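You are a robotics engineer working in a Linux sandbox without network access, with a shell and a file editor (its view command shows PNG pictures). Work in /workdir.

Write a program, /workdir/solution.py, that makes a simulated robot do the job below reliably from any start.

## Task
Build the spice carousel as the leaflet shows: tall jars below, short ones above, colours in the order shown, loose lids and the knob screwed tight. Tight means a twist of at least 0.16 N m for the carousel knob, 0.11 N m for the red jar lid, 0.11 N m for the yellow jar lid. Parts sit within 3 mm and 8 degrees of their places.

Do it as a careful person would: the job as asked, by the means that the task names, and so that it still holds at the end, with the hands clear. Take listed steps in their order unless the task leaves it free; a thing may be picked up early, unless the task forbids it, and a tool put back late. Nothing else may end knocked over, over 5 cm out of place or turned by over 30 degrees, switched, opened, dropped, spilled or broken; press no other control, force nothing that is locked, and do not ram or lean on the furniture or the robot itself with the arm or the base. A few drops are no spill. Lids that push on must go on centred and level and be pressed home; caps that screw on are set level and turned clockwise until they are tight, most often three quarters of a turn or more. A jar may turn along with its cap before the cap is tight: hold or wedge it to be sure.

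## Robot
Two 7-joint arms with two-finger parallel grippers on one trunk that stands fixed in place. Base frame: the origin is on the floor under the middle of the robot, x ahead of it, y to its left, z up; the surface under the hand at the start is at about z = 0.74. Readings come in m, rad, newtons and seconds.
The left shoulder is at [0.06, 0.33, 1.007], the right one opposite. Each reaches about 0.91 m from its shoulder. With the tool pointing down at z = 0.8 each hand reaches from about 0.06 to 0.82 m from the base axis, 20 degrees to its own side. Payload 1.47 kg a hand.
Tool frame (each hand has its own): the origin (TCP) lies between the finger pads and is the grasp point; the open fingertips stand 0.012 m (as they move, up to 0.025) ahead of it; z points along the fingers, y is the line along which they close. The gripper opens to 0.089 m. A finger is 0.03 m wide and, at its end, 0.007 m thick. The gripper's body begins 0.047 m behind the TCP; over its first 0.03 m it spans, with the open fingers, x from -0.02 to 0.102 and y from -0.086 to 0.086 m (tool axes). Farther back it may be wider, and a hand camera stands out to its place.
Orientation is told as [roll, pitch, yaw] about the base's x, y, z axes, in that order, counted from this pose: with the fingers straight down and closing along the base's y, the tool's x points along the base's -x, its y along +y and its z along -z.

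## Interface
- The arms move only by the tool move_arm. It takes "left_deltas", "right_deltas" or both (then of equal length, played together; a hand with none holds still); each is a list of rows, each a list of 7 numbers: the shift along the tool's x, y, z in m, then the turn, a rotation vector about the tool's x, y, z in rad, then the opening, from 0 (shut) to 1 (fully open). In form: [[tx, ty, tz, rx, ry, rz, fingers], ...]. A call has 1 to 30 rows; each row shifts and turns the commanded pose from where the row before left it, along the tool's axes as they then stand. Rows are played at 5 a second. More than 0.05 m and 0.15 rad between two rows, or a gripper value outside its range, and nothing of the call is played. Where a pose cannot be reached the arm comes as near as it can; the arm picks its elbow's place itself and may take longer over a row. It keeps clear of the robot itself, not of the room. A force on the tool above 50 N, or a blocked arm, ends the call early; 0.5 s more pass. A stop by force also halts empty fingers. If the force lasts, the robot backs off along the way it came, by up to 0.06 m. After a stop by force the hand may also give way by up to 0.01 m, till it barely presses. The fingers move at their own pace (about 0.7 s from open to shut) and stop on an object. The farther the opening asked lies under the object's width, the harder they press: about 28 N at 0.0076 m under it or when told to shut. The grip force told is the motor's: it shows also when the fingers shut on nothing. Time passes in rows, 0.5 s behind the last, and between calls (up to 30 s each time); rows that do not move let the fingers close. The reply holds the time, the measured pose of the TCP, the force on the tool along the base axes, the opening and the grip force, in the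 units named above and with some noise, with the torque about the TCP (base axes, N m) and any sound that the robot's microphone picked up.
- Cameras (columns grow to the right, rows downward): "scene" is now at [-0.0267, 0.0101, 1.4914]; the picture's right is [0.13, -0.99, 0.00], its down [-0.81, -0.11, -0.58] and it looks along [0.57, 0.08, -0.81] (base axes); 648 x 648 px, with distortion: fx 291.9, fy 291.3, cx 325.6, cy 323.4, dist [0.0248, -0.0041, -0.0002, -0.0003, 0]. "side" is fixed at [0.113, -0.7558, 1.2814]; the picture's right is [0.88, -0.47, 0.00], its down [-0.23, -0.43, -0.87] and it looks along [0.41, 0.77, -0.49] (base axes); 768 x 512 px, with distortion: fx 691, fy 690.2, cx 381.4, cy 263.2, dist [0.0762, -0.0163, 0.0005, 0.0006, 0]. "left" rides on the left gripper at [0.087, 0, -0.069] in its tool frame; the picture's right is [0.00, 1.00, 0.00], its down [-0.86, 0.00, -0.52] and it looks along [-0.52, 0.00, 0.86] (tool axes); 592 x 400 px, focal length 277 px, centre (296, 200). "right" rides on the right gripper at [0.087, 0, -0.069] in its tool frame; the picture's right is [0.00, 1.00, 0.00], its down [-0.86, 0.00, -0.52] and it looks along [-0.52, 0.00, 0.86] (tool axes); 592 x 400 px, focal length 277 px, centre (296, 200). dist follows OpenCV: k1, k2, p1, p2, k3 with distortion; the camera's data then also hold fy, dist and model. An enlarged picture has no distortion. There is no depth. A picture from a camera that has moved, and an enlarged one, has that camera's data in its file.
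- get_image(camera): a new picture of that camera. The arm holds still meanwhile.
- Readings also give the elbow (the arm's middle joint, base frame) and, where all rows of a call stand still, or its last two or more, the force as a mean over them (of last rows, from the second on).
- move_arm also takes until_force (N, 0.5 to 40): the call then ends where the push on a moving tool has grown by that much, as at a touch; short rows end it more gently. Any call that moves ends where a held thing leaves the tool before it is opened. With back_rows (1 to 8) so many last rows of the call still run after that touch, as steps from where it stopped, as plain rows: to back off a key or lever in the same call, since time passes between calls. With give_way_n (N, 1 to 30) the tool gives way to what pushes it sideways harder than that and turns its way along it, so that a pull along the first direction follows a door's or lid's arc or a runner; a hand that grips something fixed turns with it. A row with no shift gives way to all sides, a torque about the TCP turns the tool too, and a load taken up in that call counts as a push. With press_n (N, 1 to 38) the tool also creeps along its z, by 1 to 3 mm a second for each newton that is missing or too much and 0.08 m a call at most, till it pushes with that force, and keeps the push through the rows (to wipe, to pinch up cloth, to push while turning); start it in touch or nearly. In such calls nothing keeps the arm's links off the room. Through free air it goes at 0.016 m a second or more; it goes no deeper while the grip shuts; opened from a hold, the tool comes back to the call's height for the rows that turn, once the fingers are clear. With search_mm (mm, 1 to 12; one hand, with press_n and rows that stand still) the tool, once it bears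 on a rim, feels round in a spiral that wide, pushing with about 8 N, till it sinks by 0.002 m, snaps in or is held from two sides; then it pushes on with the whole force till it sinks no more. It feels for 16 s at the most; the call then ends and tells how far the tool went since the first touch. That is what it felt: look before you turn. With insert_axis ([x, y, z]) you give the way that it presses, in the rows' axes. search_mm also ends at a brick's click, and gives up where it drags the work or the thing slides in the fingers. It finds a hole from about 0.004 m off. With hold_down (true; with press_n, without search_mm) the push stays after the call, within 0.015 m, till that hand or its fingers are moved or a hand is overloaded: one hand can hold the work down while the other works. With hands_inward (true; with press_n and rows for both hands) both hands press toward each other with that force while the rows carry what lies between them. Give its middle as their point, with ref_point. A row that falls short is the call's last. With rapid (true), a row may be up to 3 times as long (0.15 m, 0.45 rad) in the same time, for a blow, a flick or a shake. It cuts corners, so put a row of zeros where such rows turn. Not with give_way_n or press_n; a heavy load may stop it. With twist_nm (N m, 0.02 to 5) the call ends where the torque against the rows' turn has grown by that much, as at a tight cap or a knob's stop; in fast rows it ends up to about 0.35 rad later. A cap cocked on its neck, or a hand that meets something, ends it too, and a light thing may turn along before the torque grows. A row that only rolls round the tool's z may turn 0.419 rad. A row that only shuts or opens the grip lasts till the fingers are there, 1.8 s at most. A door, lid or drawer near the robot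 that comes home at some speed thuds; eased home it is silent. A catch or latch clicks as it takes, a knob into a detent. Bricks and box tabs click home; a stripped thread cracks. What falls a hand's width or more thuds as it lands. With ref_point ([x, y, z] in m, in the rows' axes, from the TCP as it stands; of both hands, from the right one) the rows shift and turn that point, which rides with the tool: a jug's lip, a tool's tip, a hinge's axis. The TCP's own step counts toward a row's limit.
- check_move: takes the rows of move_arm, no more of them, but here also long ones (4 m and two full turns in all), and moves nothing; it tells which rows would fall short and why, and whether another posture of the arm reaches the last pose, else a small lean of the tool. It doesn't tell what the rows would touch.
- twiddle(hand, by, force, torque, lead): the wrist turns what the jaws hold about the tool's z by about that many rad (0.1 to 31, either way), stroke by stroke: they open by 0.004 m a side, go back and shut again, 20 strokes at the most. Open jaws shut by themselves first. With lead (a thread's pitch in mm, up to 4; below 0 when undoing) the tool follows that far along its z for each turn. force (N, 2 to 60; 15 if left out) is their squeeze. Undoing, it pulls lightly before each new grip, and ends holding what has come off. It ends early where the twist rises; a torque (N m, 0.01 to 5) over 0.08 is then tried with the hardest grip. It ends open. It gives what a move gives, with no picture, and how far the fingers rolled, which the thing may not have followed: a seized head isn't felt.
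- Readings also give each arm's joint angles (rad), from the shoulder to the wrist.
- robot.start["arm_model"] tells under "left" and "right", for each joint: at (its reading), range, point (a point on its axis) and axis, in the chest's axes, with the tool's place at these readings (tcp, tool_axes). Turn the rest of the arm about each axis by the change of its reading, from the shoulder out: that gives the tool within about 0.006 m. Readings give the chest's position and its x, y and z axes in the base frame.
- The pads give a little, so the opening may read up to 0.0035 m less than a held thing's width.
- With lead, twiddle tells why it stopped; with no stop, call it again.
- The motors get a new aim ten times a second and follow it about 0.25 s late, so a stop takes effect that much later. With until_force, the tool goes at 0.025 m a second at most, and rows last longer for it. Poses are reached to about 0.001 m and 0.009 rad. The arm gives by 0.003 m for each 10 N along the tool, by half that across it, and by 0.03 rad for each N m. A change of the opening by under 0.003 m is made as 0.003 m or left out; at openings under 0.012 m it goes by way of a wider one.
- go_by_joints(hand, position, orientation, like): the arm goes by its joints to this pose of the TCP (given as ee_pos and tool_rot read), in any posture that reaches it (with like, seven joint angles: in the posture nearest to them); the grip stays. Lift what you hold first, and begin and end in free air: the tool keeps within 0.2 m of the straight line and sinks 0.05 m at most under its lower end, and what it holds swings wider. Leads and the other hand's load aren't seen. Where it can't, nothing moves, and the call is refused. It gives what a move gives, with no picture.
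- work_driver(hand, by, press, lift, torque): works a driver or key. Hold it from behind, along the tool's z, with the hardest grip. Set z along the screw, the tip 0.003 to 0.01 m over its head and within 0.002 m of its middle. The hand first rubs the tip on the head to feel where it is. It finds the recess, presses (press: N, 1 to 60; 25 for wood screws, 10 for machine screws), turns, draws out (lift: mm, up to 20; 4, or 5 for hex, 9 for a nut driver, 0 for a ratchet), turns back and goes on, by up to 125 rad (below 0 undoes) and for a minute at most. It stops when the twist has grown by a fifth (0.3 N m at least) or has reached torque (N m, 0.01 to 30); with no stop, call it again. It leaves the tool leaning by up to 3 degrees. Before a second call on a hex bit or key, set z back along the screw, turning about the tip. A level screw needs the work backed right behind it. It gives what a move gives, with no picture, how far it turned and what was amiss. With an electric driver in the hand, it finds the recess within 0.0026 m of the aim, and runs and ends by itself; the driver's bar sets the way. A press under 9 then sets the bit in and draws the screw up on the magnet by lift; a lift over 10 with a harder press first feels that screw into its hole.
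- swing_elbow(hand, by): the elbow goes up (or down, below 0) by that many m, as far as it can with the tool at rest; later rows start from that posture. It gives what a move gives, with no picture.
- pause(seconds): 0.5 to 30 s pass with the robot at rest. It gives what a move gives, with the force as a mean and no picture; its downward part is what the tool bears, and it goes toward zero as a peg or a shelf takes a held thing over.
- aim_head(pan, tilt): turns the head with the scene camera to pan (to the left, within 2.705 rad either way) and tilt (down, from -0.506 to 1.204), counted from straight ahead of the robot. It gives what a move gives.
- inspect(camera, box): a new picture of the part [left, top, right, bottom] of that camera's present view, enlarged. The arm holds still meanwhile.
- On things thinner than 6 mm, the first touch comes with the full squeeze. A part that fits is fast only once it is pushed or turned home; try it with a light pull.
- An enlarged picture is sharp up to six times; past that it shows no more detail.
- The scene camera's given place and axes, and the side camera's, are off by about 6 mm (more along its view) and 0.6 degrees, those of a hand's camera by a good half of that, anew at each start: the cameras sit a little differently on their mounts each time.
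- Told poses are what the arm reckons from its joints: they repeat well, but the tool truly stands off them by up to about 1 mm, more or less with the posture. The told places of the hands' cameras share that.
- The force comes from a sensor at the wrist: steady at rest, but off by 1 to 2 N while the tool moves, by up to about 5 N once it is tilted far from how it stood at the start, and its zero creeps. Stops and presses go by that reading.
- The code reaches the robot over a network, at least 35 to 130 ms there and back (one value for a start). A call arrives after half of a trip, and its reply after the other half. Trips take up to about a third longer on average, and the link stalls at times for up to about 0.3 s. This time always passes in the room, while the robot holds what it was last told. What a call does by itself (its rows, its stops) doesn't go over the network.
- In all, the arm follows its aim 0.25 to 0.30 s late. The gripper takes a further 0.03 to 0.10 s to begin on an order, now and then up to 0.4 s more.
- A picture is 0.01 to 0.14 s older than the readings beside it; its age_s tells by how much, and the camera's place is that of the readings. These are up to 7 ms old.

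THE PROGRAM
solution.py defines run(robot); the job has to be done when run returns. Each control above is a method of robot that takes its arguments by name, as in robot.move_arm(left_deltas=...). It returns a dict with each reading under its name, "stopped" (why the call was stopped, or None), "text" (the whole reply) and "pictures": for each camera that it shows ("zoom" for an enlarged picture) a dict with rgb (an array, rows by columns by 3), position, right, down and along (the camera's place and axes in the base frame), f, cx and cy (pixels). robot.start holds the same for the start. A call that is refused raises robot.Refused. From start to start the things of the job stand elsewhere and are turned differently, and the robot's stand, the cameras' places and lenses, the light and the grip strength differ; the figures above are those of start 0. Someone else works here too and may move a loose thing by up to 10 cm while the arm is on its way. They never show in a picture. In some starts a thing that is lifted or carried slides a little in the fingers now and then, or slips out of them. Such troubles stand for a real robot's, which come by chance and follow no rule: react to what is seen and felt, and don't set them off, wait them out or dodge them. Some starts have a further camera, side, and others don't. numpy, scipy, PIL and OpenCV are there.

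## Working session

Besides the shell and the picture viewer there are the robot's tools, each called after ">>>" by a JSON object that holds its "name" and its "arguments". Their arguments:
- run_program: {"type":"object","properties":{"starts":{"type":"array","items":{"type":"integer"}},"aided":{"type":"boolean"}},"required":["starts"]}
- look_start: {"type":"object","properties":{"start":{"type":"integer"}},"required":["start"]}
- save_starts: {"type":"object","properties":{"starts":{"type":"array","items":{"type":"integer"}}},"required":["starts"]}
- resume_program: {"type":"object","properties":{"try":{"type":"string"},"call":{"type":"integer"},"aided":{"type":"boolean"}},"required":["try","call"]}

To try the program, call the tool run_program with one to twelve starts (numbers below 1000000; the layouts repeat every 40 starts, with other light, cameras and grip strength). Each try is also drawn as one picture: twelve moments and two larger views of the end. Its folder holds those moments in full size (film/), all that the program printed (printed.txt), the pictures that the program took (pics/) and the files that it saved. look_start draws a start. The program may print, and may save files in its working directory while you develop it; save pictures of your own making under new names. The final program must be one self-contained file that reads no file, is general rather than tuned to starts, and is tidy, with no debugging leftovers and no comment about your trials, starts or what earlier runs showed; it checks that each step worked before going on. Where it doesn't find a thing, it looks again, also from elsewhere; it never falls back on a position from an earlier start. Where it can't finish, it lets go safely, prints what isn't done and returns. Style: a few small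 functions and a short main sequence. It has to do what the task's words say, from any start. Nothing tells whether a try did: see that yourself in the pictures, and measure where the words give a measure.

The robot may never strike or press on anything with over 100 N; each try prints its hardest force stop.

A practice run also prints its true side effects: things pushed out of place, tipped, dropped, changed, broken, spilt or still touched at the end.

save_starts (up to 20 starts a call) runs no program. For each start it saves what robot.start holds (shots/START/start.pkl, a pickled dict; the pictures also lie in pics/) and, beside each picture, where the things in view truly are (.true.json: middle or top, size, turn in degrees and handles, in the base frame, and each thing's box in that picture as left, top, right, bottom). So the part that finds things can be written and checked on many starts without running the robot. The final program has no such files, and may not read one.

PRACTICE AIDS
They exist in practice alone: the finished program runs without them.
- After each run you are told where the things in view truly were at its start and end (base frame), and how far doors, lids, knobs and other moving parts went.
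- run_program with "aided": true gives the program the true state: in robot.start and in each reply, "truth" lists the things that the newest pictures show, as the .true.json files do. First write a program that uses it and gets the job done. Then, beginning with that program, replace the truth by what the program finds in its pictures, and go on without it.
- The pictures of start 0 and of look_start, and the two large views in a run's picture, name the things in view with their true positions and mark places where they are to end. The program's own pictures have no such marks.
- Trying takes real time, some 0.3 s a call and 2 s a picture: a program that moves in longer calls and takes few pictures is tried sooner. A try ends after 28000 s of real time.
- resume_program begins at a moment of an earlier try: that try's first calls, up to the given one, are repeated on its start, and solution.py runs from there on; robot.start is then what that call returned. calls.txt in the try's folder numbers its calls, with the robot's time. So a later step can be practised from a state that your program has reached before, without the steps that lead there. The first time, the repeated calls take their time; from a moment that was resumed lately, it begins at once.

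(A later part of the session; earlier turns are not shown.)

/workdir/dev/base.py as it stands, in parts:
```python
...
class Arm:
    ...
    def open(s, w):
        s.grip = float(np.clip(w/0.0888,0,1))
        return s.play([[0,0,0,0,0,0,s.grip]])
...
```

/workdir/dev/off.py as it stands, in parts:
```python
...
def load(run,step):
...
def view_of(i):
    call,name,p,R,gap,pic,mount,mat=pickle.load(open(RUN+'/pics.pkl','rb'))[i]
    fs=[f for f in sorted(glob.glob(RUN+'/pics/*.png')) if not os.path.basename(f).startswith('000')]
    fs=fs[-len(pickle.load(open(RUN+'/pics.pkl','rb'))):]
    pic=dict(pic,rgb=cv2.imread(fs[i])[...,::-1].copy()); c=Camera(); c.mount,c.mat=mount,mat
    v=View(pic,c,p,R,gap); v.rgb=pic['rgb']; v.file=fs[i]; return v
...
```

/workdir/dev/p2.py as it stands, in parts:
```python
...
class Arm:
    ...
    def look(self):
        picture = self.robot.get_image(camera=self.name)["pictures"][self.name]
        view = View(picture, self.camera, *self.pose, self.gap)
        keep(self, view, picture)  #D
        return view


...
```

>>> {"name": "run_program", "arguments": {"starts": [1,14,27]}}

```text
start 1: the program ran to its end; ended at 335 s after 208 calls; force stops 0; side effects: none; picture: runs/034_start1/film.png
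truly, at the start (base frame, m): carousel foot middle [0.707, -0.098, 0.831], turned -87.0 degrees; glide ring middle [0.46, -0.126, 0.75], turned -3.0 degrees; spacer sleeve middle [0.55, -0.122, 0.781], turned -117.0 degrees; carousel tray middle [0.704, 0.117, 0.761], turned -87.0 degrees; paprika jar middle [0.613, 0.26, 0.787], turned 150.0 degrees; cumin jar middle [0.454, 0.087, 0.787], turned 36.0 degrees; oregano jar middle [0.541, 0.271, 0.788], turned -98.0 degrees; salt jar middle [0.684, 0.253, 0.788], turned -117.0 degrees; pepper jar middle [0.493, 0.172, 0.788], turned -139.0 degrees; garlic jar middle [0.579, 0.091, 0.788], turned -123.0 degrees; carousel tray middle [0.757, -0.33, 0.761], turned 92.0 degrees; chili jar middle [0.598, -0.324, 0.772], turned 99.0 degrees; turmeric jar middle [0.511, -0.456, 0.773], turned 97.0 degrees; coriander jar middle [0.584, -0.225, 0.773], turned -114.0 degrees; thyme jar middle [0.575, -0.499, 0.773], turned -84.0 degrees; cloves jar middle [0.482, -0.346, 0.773], turned -29.0 degrees
truly, at the end (base frame, m): carousel foot middle [0.707, -0.098, 0.831], turned -87.0 degrees; glide ring middle [0.707, -0.099, 0.768], turned -13.0 degrees; spacer sleeve middle [0.55, -0.122, 0.781], turned -117.0 degrees; carousel tray middle [0.707, -0.099, 0.787], turned -126.0 degrees; paprika jar middle [0.613, 0.26, 0.787], turned 150.0 degrees; cumin jar middle [0.712, -0.041, 0.818], turned 34.0 degrees; oregano jar middle [0.66, -0.063, 0.819], turned -126.0 degrees; salt jar middle [0.764, 0.267, 0.789], turned -112.0 degrees; pepper jar middle [0.701, -0.155, 0.82], turned -123.0 degrees; garlic jar middle [0.579, 0.091, 0.788], turned -123.0 degrees; carousel tray middle [0.757, -0.33, 0.761], turned 92.0 degrees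; chili jar middle [0.598, -0.324, 0.772], turned 99.0 degrees; turmeric jar middle [0.511, -0.456, 0.773], turned 97.0 degrees; coriander jar middle [0.584, -0.225, 0.773], turned -114.0 degrees; thyme jar middle [0.575, -0.499, 0.773], turned -84.0 degrees; cloves jar middle [0.482, -0.346, 0.773], turned -29.0 degrees
white inf
[156/40] take blue tall jar [0.6838 0.2538 0.788 ] left hold 1 head -0.0 0.42 cost 0.0 0.1
[158/41]    confirm blue tall jar 1.12 [-0.4365 -0.4193  0.0003] 0.0 blue
   ! 166 left ['left hand out of reach, approached as far as the arm can: row 12 (row 12: joint 1 at its end (1 is at the shoulder); short by 0.013 m and 0.017 rad)']
   ! 167 left ['left hand out of reach, approached as far as the arm can: row 1 (row 1: joint 1 at its end (1 is at the shoulder); short by 0.024 m and 0.035 rad)']
   ! 168 left ['left hand out of reach, approached as far as the arm can: row 1 (row 1: joint 1 at its end (1 is at the shoulder); short by 0.024 m and 0.035 rad)']
   ! 169 left ['left hand out of reach, approached as far as the arm can: row 1 (row 1: joint 1 at its end (1 is at the shoulder); short by 0.024 m and 0.035 rad)']
Trouble: the left arm falls short
[204/53]    refit wood tray 0.85 [-0.2068  0.1869  0.5326] [ 0.7064 -0.0985  0.7725] [-0.0202  0.012 ] 0.417
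[204/53]    confirm white sleeve 0.9 [0.0176 0.1182 0.0002] 0.0 white
[204/53]    confirm wood knob 0.98 [-0.0196 -0.0858  0.5314] 1.466 wood
[204/53]    confirm wood tray 1.12 [0.3866 0.2427 0.0002] 0.0 wood
[204/53]    confirm yellow lid 1.04 [ 0.1374 -0.1947  0.0001] 0.0 yellow
[204/53]    confirm red lid 1.04 [-0.109   0.1852  0.0002] 0.0 red
[204/53]    confirm red lid 1.1 [ 0.37    0.1843 -0.0002] 0.0 red
[204/53]    confirm red open tall jar 0.97 [-0.0033 -0.2399  0.0005] 0.0 red
[204/53]    confirm blue tall jar 0.93 [ 0.2774 -0.0145 -0.2765] 0.0 blue
[204/53]    confirm white tall jar 0.9 [ 0.0412 -0.1387  0.001 ] 0.0 white
[204/53]    confirm red open short jar 1.02 [ 0.3579  0.1213 -0.0004] 0.0 red
[204/53]    confirm yellow short jar 0.97 [ 0.3775  0.1724 -0.0003] 0.0 yellow
[204/53]    confirm green short jar 0.85 [ 0.4445  0.0958 -0.0001] 0.0 green
[204/53]    confirm blue short jar 0.97 [ 0.3749  0.1516 -0.    ] 0.0 blue
[204/53]    confirm black short jar 0.96 [ 0.2458  0.0304 -0.0004] 0.0 black
[204/53]    confirm white short jar 1.06 [ 0.618   0.2156 -0.0002] 0.0 white
[204/53] costs red 1.34 blue 0.33 white inf
[206/53] take blue tall jar [0.684 0.254 0.788] left hold 1 head 0.0 0.42 cost 0.0 0.09
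[208/54]    confirm blue tall jar 0.16 [-0.1397  0.5634 -0.0008] 0.0 white
Trouble: the blue tall jar isn't where it was
Not done: tall jars, yellow lid, tall red jar's lid, sleeve, upper tray, short jars, short red jar's lid, colours over each other, knob, last check of the colours

start 14: the program ran to its end; ended at 824 s after 540 calls; force stops 0; side effects: none; picture: runs/034_start14/film.png
truly, at the start (base frame, m): carousel foot middle [0.802, 0.099, 0.831], turned -157.0 degrees; glide ring middle [0.652, 0.106, 0.75], turned -91.0 degrees; spacer sleeve middle [0.559, -0.277, 0.781], turned 167.0 degrees; carousel tray middle [0.858, 0.345, 0.761], turned -114.0 degrees; paprika jar middle [0.596, 0.12, 0.787], turned -99.0 degrees; cumin jar middle [0.559, 0.486, 0.787], turned -43.0 degrees; oregano jar middle [0.624, 0.492, 0.788], turned -91.0 degrees; salt jar middle [0.528, 0.389, 0.788], turned 33.0 degrees; pepper jar middle [0.572, 0.007, 0.788], turned 27.0 degrees; garlic jar middle [0.7, 0.443, 0.788], turned -171.0 degrees; carousel tray middle [0.788, -0.116, 0.761], turned 98.0 degrees; chili jar middle [0.739, -0.314, 0.772], turned -108.0 degrees; turmeric jar middle [0.638, -0.213, 0.773], turned 73.0 degrees; coriander jar middle [0.65, -0.054, 0.773], turned -118.0 degrees; thyme jar middle [0.664, -0.393, 0.77], turned 96.0 degrees; cloves jar middle [0.546, -0.203, 0.773], turned -29.0 degrees
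truly, at the end (base frame, m): carousel foot middle [0.802, 0.099, 0.831], turned -157.0 degrees; glide ring middle [0.802, 0.099, 0.768], turned -157.0 degrees; spacer sleeve middle [0.559, -0.277, 0.781], turned 167.0 degrees; carousel tray middle [0.802, 0.099, 0.787], turned 23.0 degrees; paprika jar middle [0.594, 0.177, 0.767], turned -108.0 degrees; cumin jar middle [0.768, 0.054, 0.818], turned 70.0 degrees; oregano jar middle [0.826, 0.046, 0.819], turned 8.0 degrees; salt jar middle [0.86, 0.093, 0.819], turned 154.0 degrees; pepper jar middle [0.838, 0.146, 0.819], turned -147.0 degrees; garlic jar middle [0.781, 0.153, 0.819], turned 113.0 degrees; carousel tray middle [0.788, -0.116, 0.761], turned 98.0 degrees; chili jar middle [0.739, -0.314, 0.772], turned -108.0 degrees; turmeric jar middle [0.638, -0.213, 0.773], turned 73.0 degrees; coriander jar middle [0.65, -0.054, 0.773], turned -118.0 degrees; thyme jar middle [0.664, -0.393, 0.77], turned 96.0 degrees; cloves jar middle [0.546, -0.203, 0.773], turned -29.0 degrees
irm wood knob 0.75 [ 0.312  -0.0127 -0.0001] 0.0 wood
[493/83]    confirm wood tray 0.99 [ 0.0019 -0.1406 -0.0021] 0.0 wood
[493/83]    confirm red lid 0.42 [-0.3 -1.8  2.9] 0.0 red
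[493/83]    confirm red lid 0.99 [-0.1131  0.1031 -0.0001] 0.0 red
[493/83]    confirm red open short jar 0.96 [-0.1229 -0.2998  0.0001] 0.0 red
[493/83]    confirm yellow short jar 0.89 [-0.1816 -0.017  -0.0002] 0.0 yellow
[493/83]    confirm green short jar 0.84 [-0.1241  0.2836 -0.0006] 0.0 green
[493/83]    confirm blue short jar 1.07 [-0.3738  0.199   0.5163] 0.163 blue
[493/83]    confirm black short jar 0.96 [-0.17    0.1328 -0.0003] 0.0 black
[493/83]    confirm white short jar 1.03 [-0.0601 -0.2257  0.0001] 0.0 white
[497/83] crew 1.72 left turn -0.14 hold 1 sweep 0.79
[498/83] turn -0.136 by red open tall jar left 2
[501/84]    refit wood tray 0.83 [-0.4355  1.3993 -0.1668] [0.8032 0.0998 0.7711] [0.0123 0.0199] 3.024
[501/84]    refit red open tall jar 0.39 [ 3.7 -1.7  0.3] [0.7522 0.1048 0.7761] [-0.1076  0.0382] 3.025
Trouble: the red open tall jar isn't where it should be
[533/96]    refit wood tray 0.66 [-0.0777 -1.1747  0.0998] [0.8031 0.0986 0.7712] [0.0235 0.0246] 3.012
[533/96]    confirm white sleeve 0.93 [ 0.2243 -0.3364 -0.    ] 0.0 white
[533/96]    confirm wood knob 0.7 [-0.1312  0.0788 -0.0001] 0.0 wood
[533/96]    confirm wood tray 0.96 [ 0.1397 -0.0818  0.    ] 0.0 wood
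[533/96]    confirm red lid 0.76 [0.4813 0.3702 0.9633] 1.62 red
[533/96]    confirm red lid 0.95 [ 0.0123 -0.2059 -0.0002] 0.0 red
[533/96]    confirm red open short jar 0.93 [ 0.5618 -0.2317 -0.0003] 0.0 red
[533/96]    confirm yellow short jar 0.86 [ 0.2928 -0.0542 -0.0003] 0.0 yellow
[533/96]    confirm green short jar 0.83 [-0.1515 -0.2395 -0.0003] 0.0 green
[533/96]    confirm blue short jar 1.09 [ 0.5153 -0.6308 -0.9112] 0.162 blue
[533/96]    confirm black short jar 0.96 [ 0.1565 -0.2441 -0.0003] 0.0 black
[533/96]    confirm white short jar 1.03 [ 0.3032 -0.1687 -0.    ] 0.0 white
[537/96] crew 2.61 left turn 0.11 hold 0 sweep 0.52
[538/96] turn 0.111 by red open tall jar left 2
[540/97]    refit wood tray 0.82 [ 0.   1.6 -0.3] [0.8031 0.1002 0.7708] [0.013  0.0133] 3.021
[540/97]    refit red open tall jar 0.39 [ 0.7676 -0.3364  0.2292] [0.7529 0.105  0.7761] [-0.127   0.0428] 3.022
Trouble: the red open tall jar isn't where it should be
Not done: tall red jar's lid, sleeve, upper tray, short jars, short red jar's lid, colours over each other, knob, last check of the colours

start 27: the program ran to its end; ended at 567 s after 362 calls; force stops 0; side effects: none; picture: runs/034_start27/film.png
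truly, at the start (base frame, m): carousel foot middle [0.784, -0.018, 0.831], turned -70.0 degrees; glide ring middle [0.511, 0.237, 0.75], turned 53.0 degrees; spacer sleeve middle [0.619, -0.033, 0.781], turned -1.0 degrees; carousel tray middle [0.831, 0.274, 0.761], turned 98.0 degrees; paprika jar middle [0.545, 0.424, 0.787], turned 164.0 degrees; cumin jar middle [0.582, 0.25, 0.787], turned 100.0 degrees; oregano jar middle [0.609, 0.334, 0.788], turned 17.0 degrees; salt jar middle [0.681, 0.354, 0.788], turned 4.0 degrees; pepper jar middle [0.618, 0.085, 0.788], turned -140.0 degrees; garlic jar middle [0.652, 0.266, 0.788], turned 35.0 degrees; carousel tray middle [0.777, -0.221, 0.761], turned -89.0 degrees; chili jar middle [0.529, -0.014, 0.772], turned -23.0 degrees; turmeric jar middle [0.587, -0.378, 0.773], turned -95.0 degrees; coriander jar middle [0.619, -0.133, 0.773], turned 104.0 degrees; thyme jar middle [0.684, -0.396, 0.773], turned 111.0 degrees; cloves jar middle [0.557, -0.248, 0.773], turned 133.0 degrees
truly, at the end (base frame, m): carousel foot middle [0.784, -0.018, 0.831], turned -70.0 degrees; glide ring middle [0.784, -0.017, 0.768], turned 120.0 degrees; spacer sleeve middle [0.619, -0.033, 0.781], turned -1.0 degrees; carousel tray middle [0.784, -0.018, 0.787], turned -166.0 degrees; paprika jar middle [0.772, 0.038, 0.818], turned 79.0 degrees; cumin jar middle [0.728, -0.001, 0.818], turned 58.0 degrees; oregano jar middle [0.743, -0.059, 0.819], turned 92.0 degrees; salt jar middle [0.799, -0.074, 0.819], turned 108.0 degrees; pepper jar middle [0.84, -0.034, 0.819], turned -13.0 degrees; garlic jar middle [0.827, 0.022, 0.819], turned -2.0 degrees; carousel tray middle [0.777, -0.221, 0.761], turned -89.0 degrees;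 chili jar middle [0.529, -0.014, 0.772], turned -23.0 degrees; turmeric jar middle [0.587, -0.378, 0.773], turned -95.0 degrees; coriander jar middle [0.619, -0.133, 0.773], turned 104.0 degrees; thyme jar middle [0.684, -0.396, 0.773], turned 111.0 degrees; cloves jar middle [0.557, -0.248, 0.773], turned 133.0 degrees
70]    confirm white short jar 0.91 [0.0596 0.6348 0.0003] 0.0 white
[328/70] crew 2.1 left turn -0.82 hold 2 sweep 0.52
[329/70] turn -0.82 by red open tall jar left 1
[332/71]    refit wood tray 0.83 [0.0402 0.086  0.1925] [ 0.7845 -0.0183  0.7732] [ 0.0275 -0.0109] 2.611
[332/71]    refit red open tall jar 1.08 [ 1.2847 -1.5388 -0.0612] [0.734  0.011  0.7772] [ 0.0144 -0.0112] 2.611
[343/72]    refit wood tray 0.79 [ 0.0407 -0.1668  0.3959] [ 0.7846 -0.0185  0.7736] [ 0.0151 -0.0203] 1.799
[345/73]    refit wood tray 0.84 [ 0.9349  0.3911 -0.6534] [ 0.7855 -0.0181  0.773 ] [ 0.0179 -0.0181] 1.8
[345/73]    refit yellow tall jar 0.86 [0.9085 1.3802 1.2717] [ 0.7316 -0.0022  0.7797] [-0.0402  0.0185] 1.8
   ! 351 right ['right hand out of reach, approached as far as the arm can: row 30 (row 30: the arm would meet the other arm; short by 0.011 m and 0.07 rad)']
   ! 352 right ['right hand out of reach, approached as far as the arm can: row 1 (row 1: the arm would meet the other arm; short by 0.008 m and 0.052 rad)']
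   ! 353 right ['right hand out of reach, approached as far as the arm can: row 1 (row 1: the arm would meet the other arm; short by 0.033 m and 0.07 rad)']
   ! 354 right ['right hand out of reach, approached as far as the arm can: row 1 (row 1: the arm would meet the other arm; short by 0.033 m and 0.07 rad)']
   ! 355 right ['right hand out of reach, approached as far as the arm can: row 1 (row 1: the arm would meet the other arm; short by 0.033 m and 0.07 rad)']
Trouble: the right arm falls short
   ! 357 left ['left hand out of reach, approached as far as the arm can: row 1 (row 1: the arm would meet the other arm; short by 0.025 m and 0.0 rad)']
   ! 359 left ['left hand out of reach, approached as far as the arm can: row 1 (row 1: the arm would meet the other arm; short by 0.032 m and 0.0 rad)']
   ! 360 left ['left hand out of reach, approached as far as the arm can: row 1 (row 1: the arm would meet the other arm; short by 0.033 m and 0.017 rad)']
   ! 361 left ['left hand out of reach, approached as far as the arm can: row 1 (row 1: the arm would meet the other arm; short by 0.034 m and 0.017 rad)']
   ! 362 left ['left hand out of reach, approached as far as the arm can: row 1 (row 1: the arm would meet the other arm; short by 0.034 m and 0.017 rad)']
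Trouble: the left arm falls short
Not done: yellow lid, tall red jar's lid, sleeve, upper tray, short jars, short red jar's lid, colours over each other, knob, last check of the colours
```

```bash
cd /workdir; grep -v "confirm" runs/034_start1/printed.txt | cut -c1-200; echo; grep -v "confirm" runs/034_start14/printed.txt | cut -c1-170 | sed -n '/== 3/,$p'
```

```text
== 0 glide ring call 26 clock 29.7 real 39
[28/13] take white ring [ 0.4596 -0.1263  0.75  ] right hold 0 head 0.52 0.26 cost 0.0 0.53
[38/15]    in hand 0.97 [0.1436 0.0884 0.92  ] [ 0.0099 -0.0254  0.0078] 0.0387
[38/15]    refit wood foot 0.91 [ 0.3203 -0.5875  0.    ] [ 0.7069 -0.0987  0.746 ] [0. 0.] -0.0
[43/15]    lowered False [-0.6  0.2 -2. ] [-0.5  0.3 -0.4]
[47/16]    refit white ring 1.02 [ 0.3106  0.4675 -0.0766] [ 0.7072 -0.0982  0.7639] [0.0058 0.0008] -0.265
== 1 lower tray call 47 clock 80.5 real 52
[48/16] take wood tray [0.7042 0.1172 0.761 ] right hold 0 head 1.1 0.52 cost 0.01 0.46
[56/18]    in hand 0.78 [ 0.3352 -0.0429  0.8263] [ 0.0078 -0.0127  0.006 ] 0.0231
[56/18]    refit wood foot 0.64 [-0.3986  0.1621 -0.    ] [ 0.7065 -0.0985  0.746 ] [0. 0.] -0.0
[61/18]    lowered True [-0.5807 -0.089  -0.1003] [ 0.1 -1.5 -0.3]
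[65/19]    refit wood tray 0.78 [ 0.4362  0.2509 -1.0806] [ 0.7069 -0.0983  0.7709] [0.001  0.0014] -0.572
== 2 tall jars call 65 clock 110.1 real 65
[65/19] costs red 0.46 yellow 0.21 green 0.22 blue 0.26 black 0.22 white 0.26
[67/19] take yellow open tall jar [0.4535 0.0868 0.787 ] left hold 0 head -0.52 -0.57 cost 0.0 0.0
[77/21]    in hand 1.02 [-0.1494 -0.4549  0.2356] [ 0.0043 -0.0038  0.0015] 0.042
[77/21]    refit wood tray 0.84 [-0.0548  0.7348  0.2668] [ 0.7069 -0.0975  0.7712] [0.0034 0.0006] 0.421
[79/21]    lowered False [ 0.1331 -0.121   0.1397] [0.  0.  0.5]
[83/22]    refit yellow open tall jar 1.03 [ 0.6223 -1.2509 -0.564 ] [ 0.7134 -0.0411  0.7756] [-0.0043  0.0431] -0.043
[83/22] costs red 1.66 green 0.17 blue 0.21 black 0.26 white 0.31
[84/22] take green tall jar [0.5412 0.2713 0.788 ] left hold 0 head -0.0 -0.63 cost 0.0 0.01
[96/24]    in hand 1.07 [ 0.7891 -0.5604 -0.5375] [0.0058 0.0033 0.0021] 0.0429
[96/24]    refit wood tray 1.03 [-0.4143 -0.3678  1.1311] [ 0.7065 -0.0979  0.7723] [-0.0097  0.0469] 0.409
[99/24]    lowered False [ 0.3955 -0.0252 -0.325 ] [-0.6  0.4  1.9]
[103/25]    refit green tall jar 1.1 [ 3.  -0.   0.3] [ 0.6628 -0.0632  0.7756] [-0.042  0.05 ] -0.492
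[103/25] costs red 0.78 blue 0.39 black 0.30 white 0.39
[104/25] take black tall jar [0.4926 0.1723 0.788 ] left hold 1 head -0.26 -0.11 cost 0.0 0.1
[113/27]    in hand 1.05 [-1.2515  0.4029 -0.4622] [-0.0023 -0.0206 -0.0014] 0.0425
[113/27]    refit wood tray 0.75 [0.4695 0.0339 0.1794] [ 0.7069 -0.0979  0.7725] [-0.0246  0.0537] 0.411
[118/27]    lowered False [-0.0468  0.1023 -1.1611] [-0.2 -0.1 -0.9]
[122/28]    refit black tall jar 1.06 [ 4.2 -2.2 -0.4] [ 0.7044 -0.1574  0.78  ] [-0.0486  0.0398] 0.286
Trouble: the black tall jar doesn't sit in its place
[154/40]    refit wood tray 0.85 [-0.31   -0.8528 -0.533 ] [ 0.7066 -0.0987  0.772 ] [-0.0237  0.0166] 0.416
[154/40] costs red 1.34 blue 0.34 black 0.00 white 1.82
[154/40] costs red 1.34 blue 0.34 white inf
[156/40] take blue tall jar [0.6838 0.2538 0.788 ] left hold 1 head -0.0 0.42 cost 0.0 0.1
   ! 166 left ['left hand out of reach, approached as far as the arm can: row 12 (row 12: joint 1 at its end (1 is at the shoulder); short by 0.013 m and 0.017 rad)']
   ! 167 left ['left hand out of reach, approached as far as the arm can: row 1 (row 1: joint 1 at its end (1 is at the shoulder); short by 0.024 m and 0.035 rad)']
   ! 168 left ['left hand out of reach, approached as far as the arm can: row 1 (row 1: joint 1 at its end (1 is at the shoulder); short by 0.024 m and 0.035 rad)']
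   ! 169 left ['left hand out of reach, approached as far as the arm can: row 1 (row 1: joint 1 at its end (1 is at the shoulder); short by 0.024 m and 0.035 rad)']
Trouble: the left arm falls short
[204/53]    refit wood tray 0.85 [-0.2068  0.1869  0.5326] [ 0.7064 -0.0985  0.7725] [-0.0202  0.012 ] 0.417
[204/53] costs red 1.34 blue 0.33 white inf
[206/53] take blue tall jar [0.684 0.254 0.788] left hold 1 head 0.0 0.42 cost 0.0 0.09
Trouble: the blue tall jar isn't where it was
Not done: tall jars, yellow lid, tall red jar's lid, sleeve, upper tray, short jars, short red jar's lid, colours over each other, knob, last check of the colours

== 3 yellow lid call 244 clock 359.7 real 191
[246/44]    check: left hand would fall short: row 23, 24, 25 (row 23: the arm is stretched; short by 0.005 m and 0.052 rad; no clear posture reaches the last pose from h
[248/44] crew 2.29 left turn -2.21 hold 2 sweep 0.52
[249/44] turn -1.107 by white tall jar left 3
[251/45]    refit wood tray 0.79 [1.5314 0.5666 0.0741] [0.8036 0.1006 0.7721] [-0.0071  0.0091] -2.207
[251/45]    refit white tall jar 0.95 [-0.4568 -0.3823  0.7264] [0.746  0.1057 0.7771] [-0.008  0.008] -2.207
[261/46]    refit wood tray 0.79 [-1.4484 -0.1137 -0.6187] [0.8022 0.1005 0.7715] [0.0163 0.0049] 2.97
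[262/46] turn -1.114 by red open tall jar left 3
[264/47]    refit wood tray 0.9 [ 1.061  -0.2092  0.5612] [0.8032 0.1003 0.772 ] [0.0119 0.007 ] 2.969
[264/47]    refit red open tall jar 1.06 [-0.2391  0.1044 -0.6681] [0.7444 0.1081 0.7755] [0.0077 0.006 ] 2.969
[274/48]    refit wood tray 0.91 [-0.4529 -0.8994 -0.9782] [0.8028 0.0994 0.7711] [ 0.0133 -0.0049] 1.868
[275/48] take yellow lid [0.667  0.2611 0.753 ] left hold 2 head -0.0 0.28 cost 0.0 0
[285/50]    in hand 1.01 [-1.9  0.6  1.8] [-0.0375 -0.0065 -0.0116] 0.0429
[285/50]    refit wood tray 0.94 [-0.1302  0.7784  1.1852] [0.8027 0.1002 0.7722] [ 0.0223 -0.011 ] 1.87
[285/50]    refit yellow open tall jar 0.94 [ 1.0599 -1.3323 -0.4819] [0.7475 0.113  0.7778] [-0.006  -0.0011] 1.87
[290/50]    lowered False [0.135  0.3417 0.2961] [-1.4  0.6  2.9]
[297/51]    steady sees 0.85 [-5.8 -0.6 -0.5] [-0.0265  0.014 ]
[303/51]    steadied 0.0414 [-0.2 -0.6  0.4] [0.7336 0.1132 0.8208]
[306/51]    stroke 0.53 False 0.017 [0.1 0.9 0.3] 0.0429 0.8811
[310/51]    stroke 1.05 False -0.013 [-0.4  0.9  2.8] 0.0429 0.8807
[312/51]    stroke 1.58 False 0.016 [-1.   2.  -0.1] 0.0426 0.8804
[314/51]    stroke 2.09 False 0.009 [-0.5  0.3 -0.1] 0.0426 0.88
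[316/51]    stroke 2.62 False -0.004 [-0.5  1.1  1.6] 0.0429 0.8799
[318/51]    stroke 3.14 False -0.034 [-0.5  1.1  2.4] 0.0429 0.8795
[322/51]    stroke 3.67 False -0.037 [-1.   2.8  0.1] 0.0429 0.8803
[325/51]    stroke 4.19 False 0.031 [-1.5  0.1  0.1] 0.0429 0.8789
[329/51]    stroke 4.71 False 0.017 [-0.2  1.4  0.6] 0.0429 0.8797
[331/51]    stroke 5.24 False 0.026 [-1.3  1.8  0.4] 0.0426 0.8795
[334/51]    stroke 5.61 True -0.181 [-0.9  0.3 -0.3] 0.0429 0.8789
[336/51]      step 0.17 0.266
[337/51]      step 0.18 0.235
[338/51]      step 0.19 0.205
[339/51]      step 0.19 0.176
[340/51]      step 0.191 0.146
[341/51]      step 0.19 0.118
[342/51]      step 0.24 0.09
[343/51]      step 0.12 0.054
[344/51]      step 0.119 0.025
[345/51]      step 0.17 -0.003
[346/51]      step 0.312 -0.034
[346/51]    stroke 5.93 True 0.312 [-0.7 -0.8  0.2] 0.0422 0.8782
[347/51] tight after 5.93
   ! 350 right ['right hand out of reach, approached as far as the arm can: row 3 (row 3: the arm would meet the other arm; short by 0.03 m and 0.0 rad)']
   ! 351 right ['right hand out of reach, approached as far as the arm can: row 1 (row 1: the arm would meet the other arm; short by 0.02 m and 0.105 rad)']
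   ! 352 right ['right hand out of reach, approached as far as the arm can: row 13 (row 13: joint 7 at its end (1 is at the shoulder); short by 0.016 m and 0.07 rad)']
   ! 354 right ['right hand out of reach, approached as far as the arm can: row 1 (row 1: joint 7 at its end (1 is at the shoulder); short by 0.024 m and 0.105 rad)']
   ! 355 right ['right hand out of reach, approached as far as the arm can: row 1 (row 1: joint 7 at its end (1 is at the shoulder); short by 0.024 m and 0.105 rad)']
Trouble: the right arm falls short
[388/63]    refit wood tray 0.69 [ 0.517  -1.3414 -0.2933] [0.8032 0.0988 0.7719] [ 0.0232 -0.0045] 1.857
[392/63] crew 2.14 left turn -0.02 hold 1 sweep 0.79
[395/64]    refit wood tray 0.87 [-0.0828  0.4409 -0.8053] [0.8031 0.0993 0.7711] [ 0.0172 -0.0084] 1.858
[395/64]    refit yellow tall jar 0.99 [0.5351 0.5983 0.5543] [0.7486 0.1134 0.777 ] [-0.0148 -0.004 ] 1.858
[400/65]    steady sees 1.01 [-4.6 -1.5  0.1] [ 0.0054 -0.0024]
[406/65]    steadied 0.0414 [-0.4 -0.7  0.4] [0.7345 0.1124 0.8193]
[408/65]    stroke 0.01 True -0.151 [0.1 0.4 0.6] 0.0429 0.8793
[410/65]      step 0.191 0.25
[411/65]      step 0.362 0.224
[411/65]    stroke 0.05 True 0.362 [ 0.1 -0.4 -0.3] 0.0429 0.8791
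[412/65] tight after 0.05
[420/66]    refit wood tray 0.87 [-0.4046  0.0178 -0.1026] [0.8027 0.0993 0.771 ] [ 0.0217 -0.0071] 1.86
[420/66]    refit yellow tall jar 1.07 [ 0.8342 -0.101  -0.6847] [0.749  0.1132 0.7764] [-0.0301  0.002 ] 1.86
== 4 tall red jar's lid call 420 clock 644.4 real 383
[423/66] crew 1.78 left turn 1.24 hold 1 sweep 0.52
[424/66] turn 1.242 by red open tall jar left 3
[426/67]    refit wood tray 0.91 [-0.1542  0.336   0.0208] [0.8025 0.0996 0.7711] [ 0.0191 -0.0111] 1.861
[426/67]    refit red open tall jar 0.99 [1.1548 0.1829 0.1631] [0.7845 0.1559 0.775 ] [0.0287 0.0001] 1.861
[437/68]    refit wood tray 0.91 [ 0.3896 -0.6554  0.1731] [0.8029 0.099  0.7712] [0.0198 0.0168] 3.083
[438/68] take red lid [0.5545 0.1879 0.753 ] left hold 1 head -0.26 -0.04 cost 0.0 0
[449/70]    in hand 1.01 [-1.0331  0.4981  1.5415] [-0.0026 -0.015  -0.0004] 0.0429
[449/70]    refit wood tray 0.83 [-0.2645 -0.2355 -0.35  ] [0.8027 0.0987 0.7709] [0.0087 0.0141] 3.088
[449/70]    refit red open tall jar 1.01 [1.0864 0.0123 0.5195] [0.7446 0.1007 0.7749] [-0.0019  0.0031] 3.089
[454/70]    lowered True [0.2 0.2 3.6] [-0.3  0.6  1.1]
[457/71]    in hand 1.0 [-0.7599  0.5393  1.3133] [-0.0033 -0.011  -0.0005] 0.0429
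[457/71]    refit wood tray 0.71 [1.0674 0.6171 1.0614] [0.8037 0.0993 0.7719] [-0.0011  0.0156] 3.049
[457/71]    refit red open tall jar 0.38 [3.1 1.1 0.6] [0.7488 0.1047 0.7759] [-0.0613  0.0082] 3.049
Trouble: the red open tall jar isn't where it should be
[493/83]    refit wood tray 0.7 [-0.0829 -0.9629 -0.6888] [0.8036 0.0984 0.7713] [0.024  0.0255] 3.021
[497/83] crew 1.72 left turn -0.14 hold 1 sweep 0.79
[498/83] turn -0.136 by red open tall jar left 2
[501/84]    refit wood tray 0.83 [-0.4355  1.3993 -0.1668] [0.8032 0.0998 0.7711] [0.0123 0.0199] 3.024
[501/84]    refit red open tall jar 0.39 [ 3.7 -1.7  0.3] [0.7522 0.1048 0.7761] [-0.1076  0.0382] 3.025
Trouble: the red open tall jar isn't where it should be
[533/96]    refit wood tray 0.66 [-0.0777 -1.1747  0.0998] [0.8031 0.0986 0.7712] [0.0235 0.0246] 3.012
[537/96] crew 2.61 left turn 0.11 hold 0 sweep 0.52
[538/96] turn 0.111 by red open tall jar left 2
[540/97]    refit wood tray 0.82 [ 0.   1.6 -0.3] [0.8031 0.1002 0.7708] [0.013  0.0133] 3.021
[540/97]    refit red open tall jar 0.39 [ 0.7676 -0.3364  0.2292] [0.7529 0.105  0.7761] [-0.127   0.0428] 3.022
Trouble: the red open tall jar isn't where it should be
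Not done: tall red jar's lid, sleeve, upper tray, short jars, short red jar's lid, colours over each other, knob, last check of the colours
```

View /workdir/runs/034_start14/film.png

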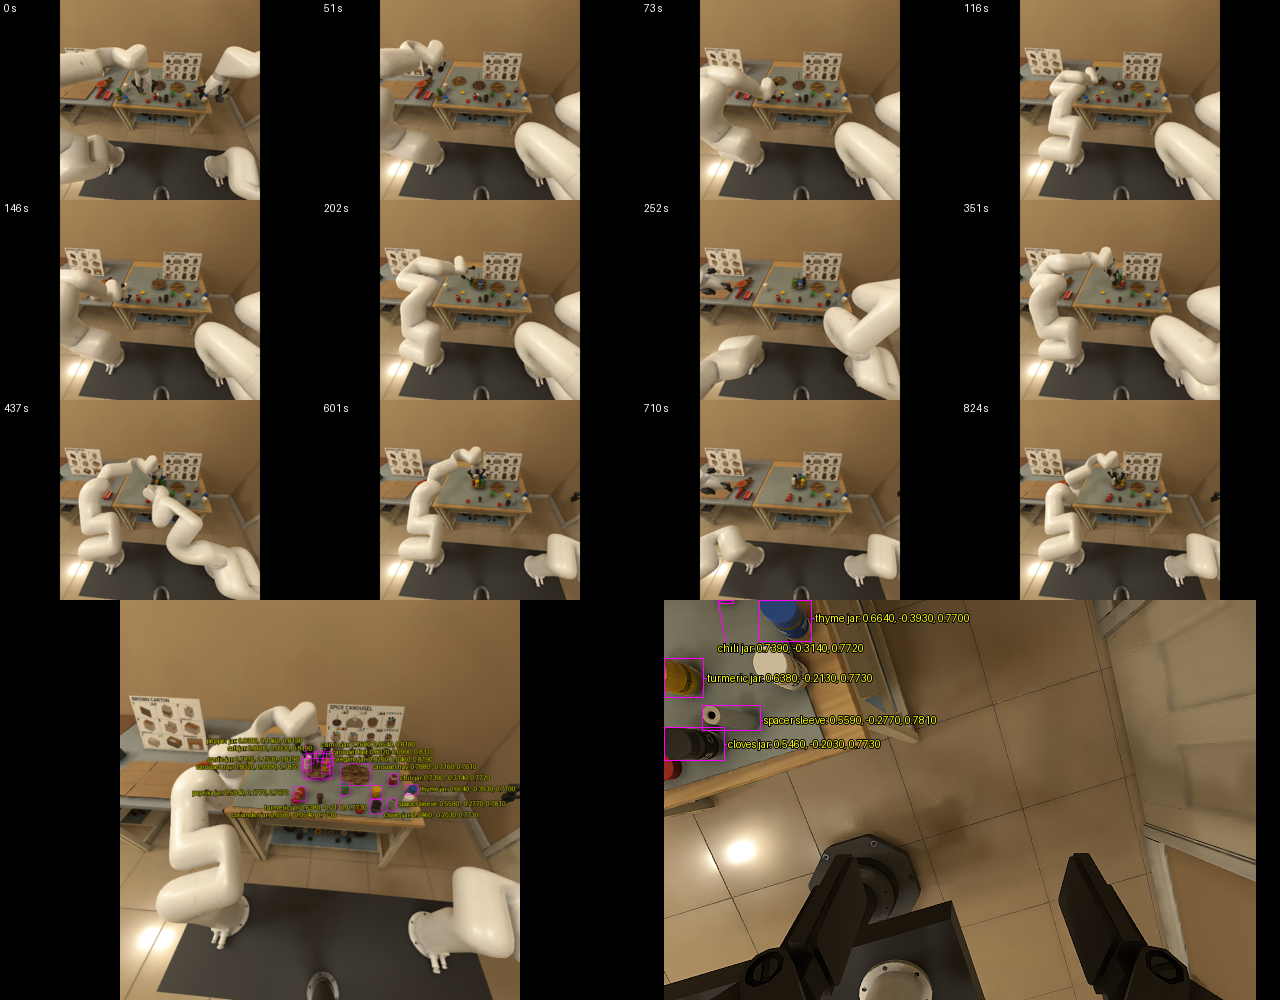

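```bash
cd /workdir; cat dev/off.py dev/mont.py; python3 - <<'P'
import pickle,numpy as np
np.set_printoptions(suppress=True,precision=4,linewidth=200)
S=pickle.load(open('shots/0/start.pkl','rb'))
for k in ('left','right'):
    m=S['arm_model'][k]
    print(k, m.keys() if isinstance(m,dict) else type(m))
    print(m)
P
ls runs/034_start14/pics | head -8; sed -n 445,460p runs/034_start14/calls.txt | cut -c1-200
```

```text
import sys,glob,pickle,os
src=''.join(open('/workdir/dev/'+f).read()+'\n\n' for f in ('p1.py','p2.py','p3.py','p4.py','tail.py'))
exec(compile(src,'sol','exec'))
class Fake:
    start={}
    class Refused(Exception): pass
    def check_move(self,**k): return {'text':'every row is in reach'}
def load(run,step):
    global foot,knob,trays,ring,sleeve,lids,tall,short,bench,RUN
    RUN=glob.glob(f'/workdir/runs/{run}*')[0]
    foot, knob, *trays = (Thing(kind, "wood") for kind in ("foot", "knob", "tray", "tray"))
    ring, sleeve = Thing("ring", "white"), Thing("sleeve", "white")
    lids = [Thing("lid", colour) for colour in ("yellow", "red", "red")]
    tall = [Thing("open tall" if colour in ("red", "yellow") else "tall", colour) for colour in COLOURS]
    short = [Thing("open short" if colour == "red" else "short", colour) for colour in COLOURS]
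    bench = Bench(Fake(), foot, [ring, sleeve, knob, *trays, *lids, *tall, *short]); DEV['all']=bench.things
    S=pickle.load(open(f'{RUN}/state{step}.pkl','rb')); restore(bench,S); trays=[DEV['all'][i] for i in S['trays']]
    bench.park=lambda arm: None
def why(arm,pose,gap,without=()):
    q=[(str(t),round(float(room(pose,gap,t.skin).min()),2)) for t in bench.things if t not in without]+[('leaf',room(pose,gap,bench.leaflet).min()),('clutter',room(pose,gap,bench.clutter).min())]
    h=(pose[0][2]+box_corners(hand_boxes(gap))@pose[1][2]).min(1).reshape(2,-1).min(0)-MAT
    print(arm.name,'head',round(heading_of(pose[1]),2),'slack',round(arm.slack(pose),3),'roll',round(arm.roll(pose),2),'low',round(h[:2].min()*1000,1),round(h[2:].min()*1000,1),[x for x in q if x[1]<2])
def view_of(i):
    call,name,p,R,gap,pic,mount,mat=pickle.load(open(RUN+'/pics.pkl','rb'))[i]
    fs=[f for f in sorted(glob.glob(RUN+'/pics/*.png')) if not os.path.basename(f).startswith('000')]
    fs=fs[-len(pickle.load(open(RUN+'/pics.pkl','rb'))):]
    pic=dict(pic,rgb=cv2.imread(fs[i])[...,::-1].copy()); c=Camera(); c.mount,c.mat=mount,mat
    v=View(pic,c,p,R,gap); v.rgb=pic['rgb']; v.file=fs[i]; return v
def draw(v,things,sc=2,mask=True):
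    im=v.rgb[...,::-1].copy()
    if mask: im[cv2.morphologyEx(v.clear,cv2.MORPH_GRADIENT,np.ones((2,2)))>0]=(255,0,255)
    im=cv2.resize(im,None,fx=sc,fy=sc,interpolation=cv2.INTER_CUBIC)
    for t in things:
        P,_=t.outline(v.p,things); P=P[v.shows(P)]
        for u in (v.project(P)+0.5)*sc: cv2.circle(im,(int(u[0]),int(u[1])),0,(0,255,0),1 if sc<3 else 2)
    return im
from ba import *
S=load(sys.argv[1])
ims=[cv2.resize(s['rgb'][...,::-1],(444,300),interpolation=cv2.INTER_AREA) for s in S]
while len(ims)%4: ims.append(ims[0]*0)
cv2.imwrite('a.png',np.vstack([np.hstack(ims[i:i+4]) for i in range(0,len(ims),4)]))
left dict_keys(['at', 'range', 'point', 'axis', 'slides', 'tcp', 'tool_axes'])
{'at': [0.69324, -0.26093, -0.24819, 2.07729, -0.0651, 1.3179, -2.67245], 'range': [[-3.05433, 3.05433], [-2.02458, 2.05949], [-3.05433, 3.05433], [-0.05236, 3.15905], [-3.05433, 3.05433], [-1.65806, 3.10669], [-3.05433, 3.05433]], 'point': [[0.06, 0.33, 0.0], [0.06, 0.33, 0.0], [0.0018, 0.3783, 0.2831], [0.0479, 0.3568, 0.2962], [0.3632, 0.2025, 0.2854], [0.3632, 0.2025, 0.2854], [0.4309, 0.1681, 0.1884]], 'axis': [[0.0, 0.0, -1.0], [0.639, 0.7692, 0.0], [0.1985, -0.1649, -0.9661], [0.4369, 0.8973, -0.0634], [-0.8634, 0.4381, 0.2501], [0.4524, 0.8918, -0.0004], [0.0001, 0.0004, 1.0]], 'slides': [False, False, False, False, False, False, False], 'tcp': [0.4309, 0.1681, 0.0387], 'tool_axes': [[-1.0, 0.0003, 0.0001], [0.0003, 1.0, -0.0004], [-0.0001, -0.0004, -1.0]]}
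right dict_keys(['at', 'range', 'point', 'axis', 'slides', 'tcp', 'tool_axes'])
{'at': [0.95923, -0.18675, -0.44803, 2.02406, -0.0829, 1.28735, -2.60072], 'range': [[-3.05433, 3.05433], [-2.02458, 2.05949], [-3.05433, 3.05433], [-0.05236, 3.15905], [-3.05433, 3.05433], [-1.65806, 3.10669], [-3.05433, 3.05433]], 'point': [[0.06, -0.33, 0.0], [0.06, -0.33, 0.0], [0.0288, -0.3746, 0.2879], [0.0741, -0.3496, 0.2967], [0.3777, -0.1745, 0.275], [0.3777, -0.1745, 0.275], [0.4428, -0.1353, 0.178]], 'axis': [[0.0, 0.0, 1.0], [-0.8187, 0.5742, 0.0], [-0.1067, -0.1521, 0.9826], [-0.4935, 0.866, 0.0805], [0.8227, 0.4948, -0.2798], [-0.5151, 0.8571, 0.001], [-0.0006, 0.0008, -1.0]], 'slides': [False, False, False, False, False, False, False], 'tcp': [0.4427, -0.1352, 0.0282], 'tool_axes': [[-1.0, -0.0002, 0.0006], [-0.0002, 1.0, 0.0008], [-0.0006, 0.0008, -1.0]]}
000_left.json
000_left.png
000_right.json
000_right.png
000_scene.json
000_scene.png
000_side.json
000_side.png
445 679.5 s move_arm
446 681.1 s move_arm
447 682.1 s move_arm
448 684.3 s move_arm
449 684.3 s get_image
450 685.9 s move_arm
451 686.9 s move_arm
452 687.9 s move_arm
453 688.9 s move_arm
454 690.7 s move_arm
455 691.8 s move_arm
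456 693.4 s move_arm
457 693.4 s get_image
458 694.6 s move_arm
459 696.8 s move_arm
460 697.8 s move_arm
```

```bash
cd /workdir/dev; cat > t3.py <<'P'
from off import *
import off
load('034_start14',4)
ims=[view_of(i).rgb[...,::-1] for i in (69,70,71,84)]
cv2.imwrite('/workdir/a.png',np.vstack([np.hstack(ims[:2]),np.hstack(ims[2:])]))
P
python3 t3.py
```

```text
(no output)
```

View /workdir/a.png

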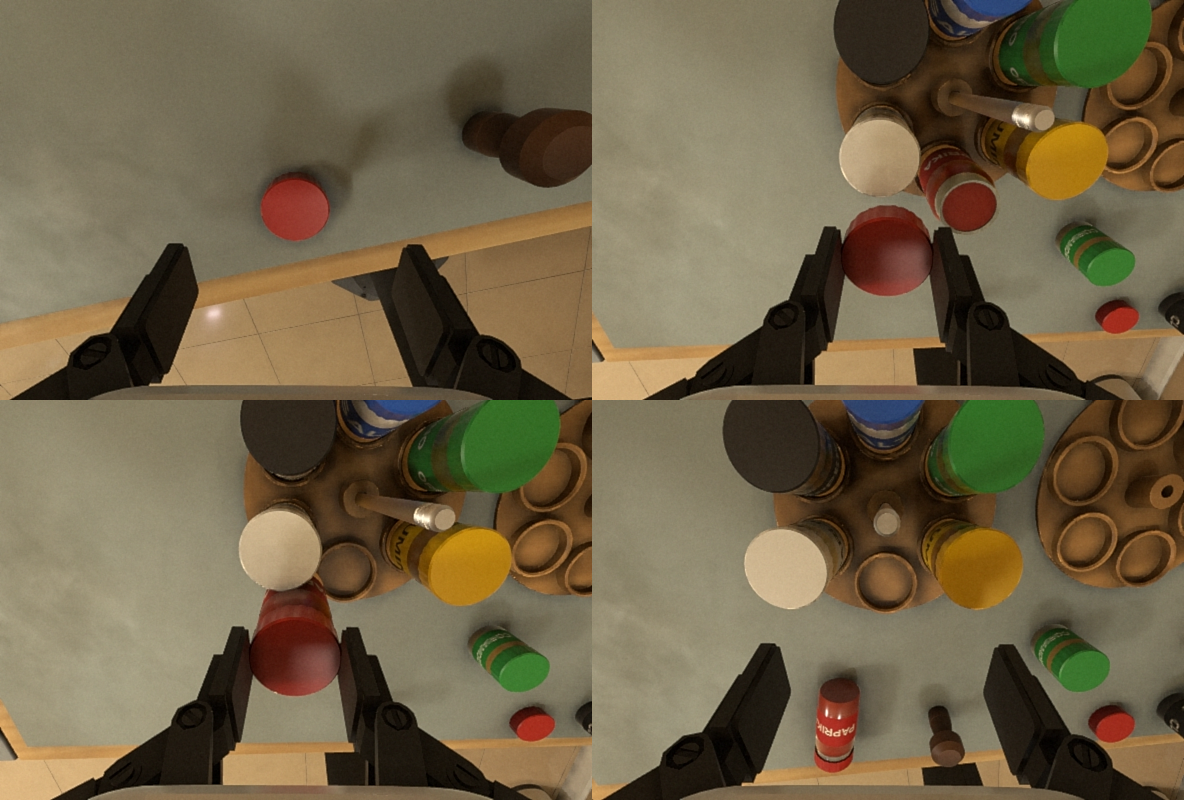

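```bash
cd /workdir/dev; cat ed.py
python3 - <<'P'
import pickle,glob,numpy as np
for f in sorted(glob.glob('/workdir/runs/034*/state0.pkl')):
    S=pickle.load(open(f,'rb')); print([(k,c,np.round(p[:2],2).tolist()) for k,c,p,R,r in S['things'] if k in('lid','foot') or (k.startswith('open') and c=='red')])
P
python3 - <<'P'
import sys; sys.path.insert(0,'/workdir/dev')
from ed import *
import inspect; print(inspect.signature(sub), inspect.signature(between))
P
```

```text
def sub(f,*pairs):
    s=open(f).read()
    for a,b in pairs:
        assert s.count(a)==1,(f,s.count(a),a)
        s=s.replace(a,b)
    open(f,'w').write(s)
def between(f,a,b,new):
    s=open(f).read(); i=s.index(a); j=s.index(b,i) if b else len(s)
    open(f,'w').write(s[:i]+new+s[j:])
[('foot', 'wood', [0.71, -0.1]), ('lid', 'yellow', [0.5, -0.19]), ('lid', 'red', [0.49, -0.02]), ('lid', 'red', [0.51, -0.27]), ('open tall', 'red', [0.61, 0.26]), ('open short', 'red', [0.6, -0.32])]
[('foot', 'wood', [0.8, 0.1]), ('lid', 'yellow', [0.67, 0.26]), ('lid', 'red', [0.55, 0.19]), ('lid', 'red', [0.54, -0.13]), ('open tall', 'red', [0.6, 0.12]), ('open short', 'red', [0.74, -0.31])]
[('foot', 'wood', [0.78, -0.02]), ('lid', 'yellow', [0.56, -0.09]), ('lid', 'red', [0.54, -0.15]), ('lid', 'red', [0.51, 0.06]), ('open tall', 'red', [0.54, 0.42]), ('open short', 'red', [0.53, -0.01])]
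(f, *pairs) (f, a, b, new)
```

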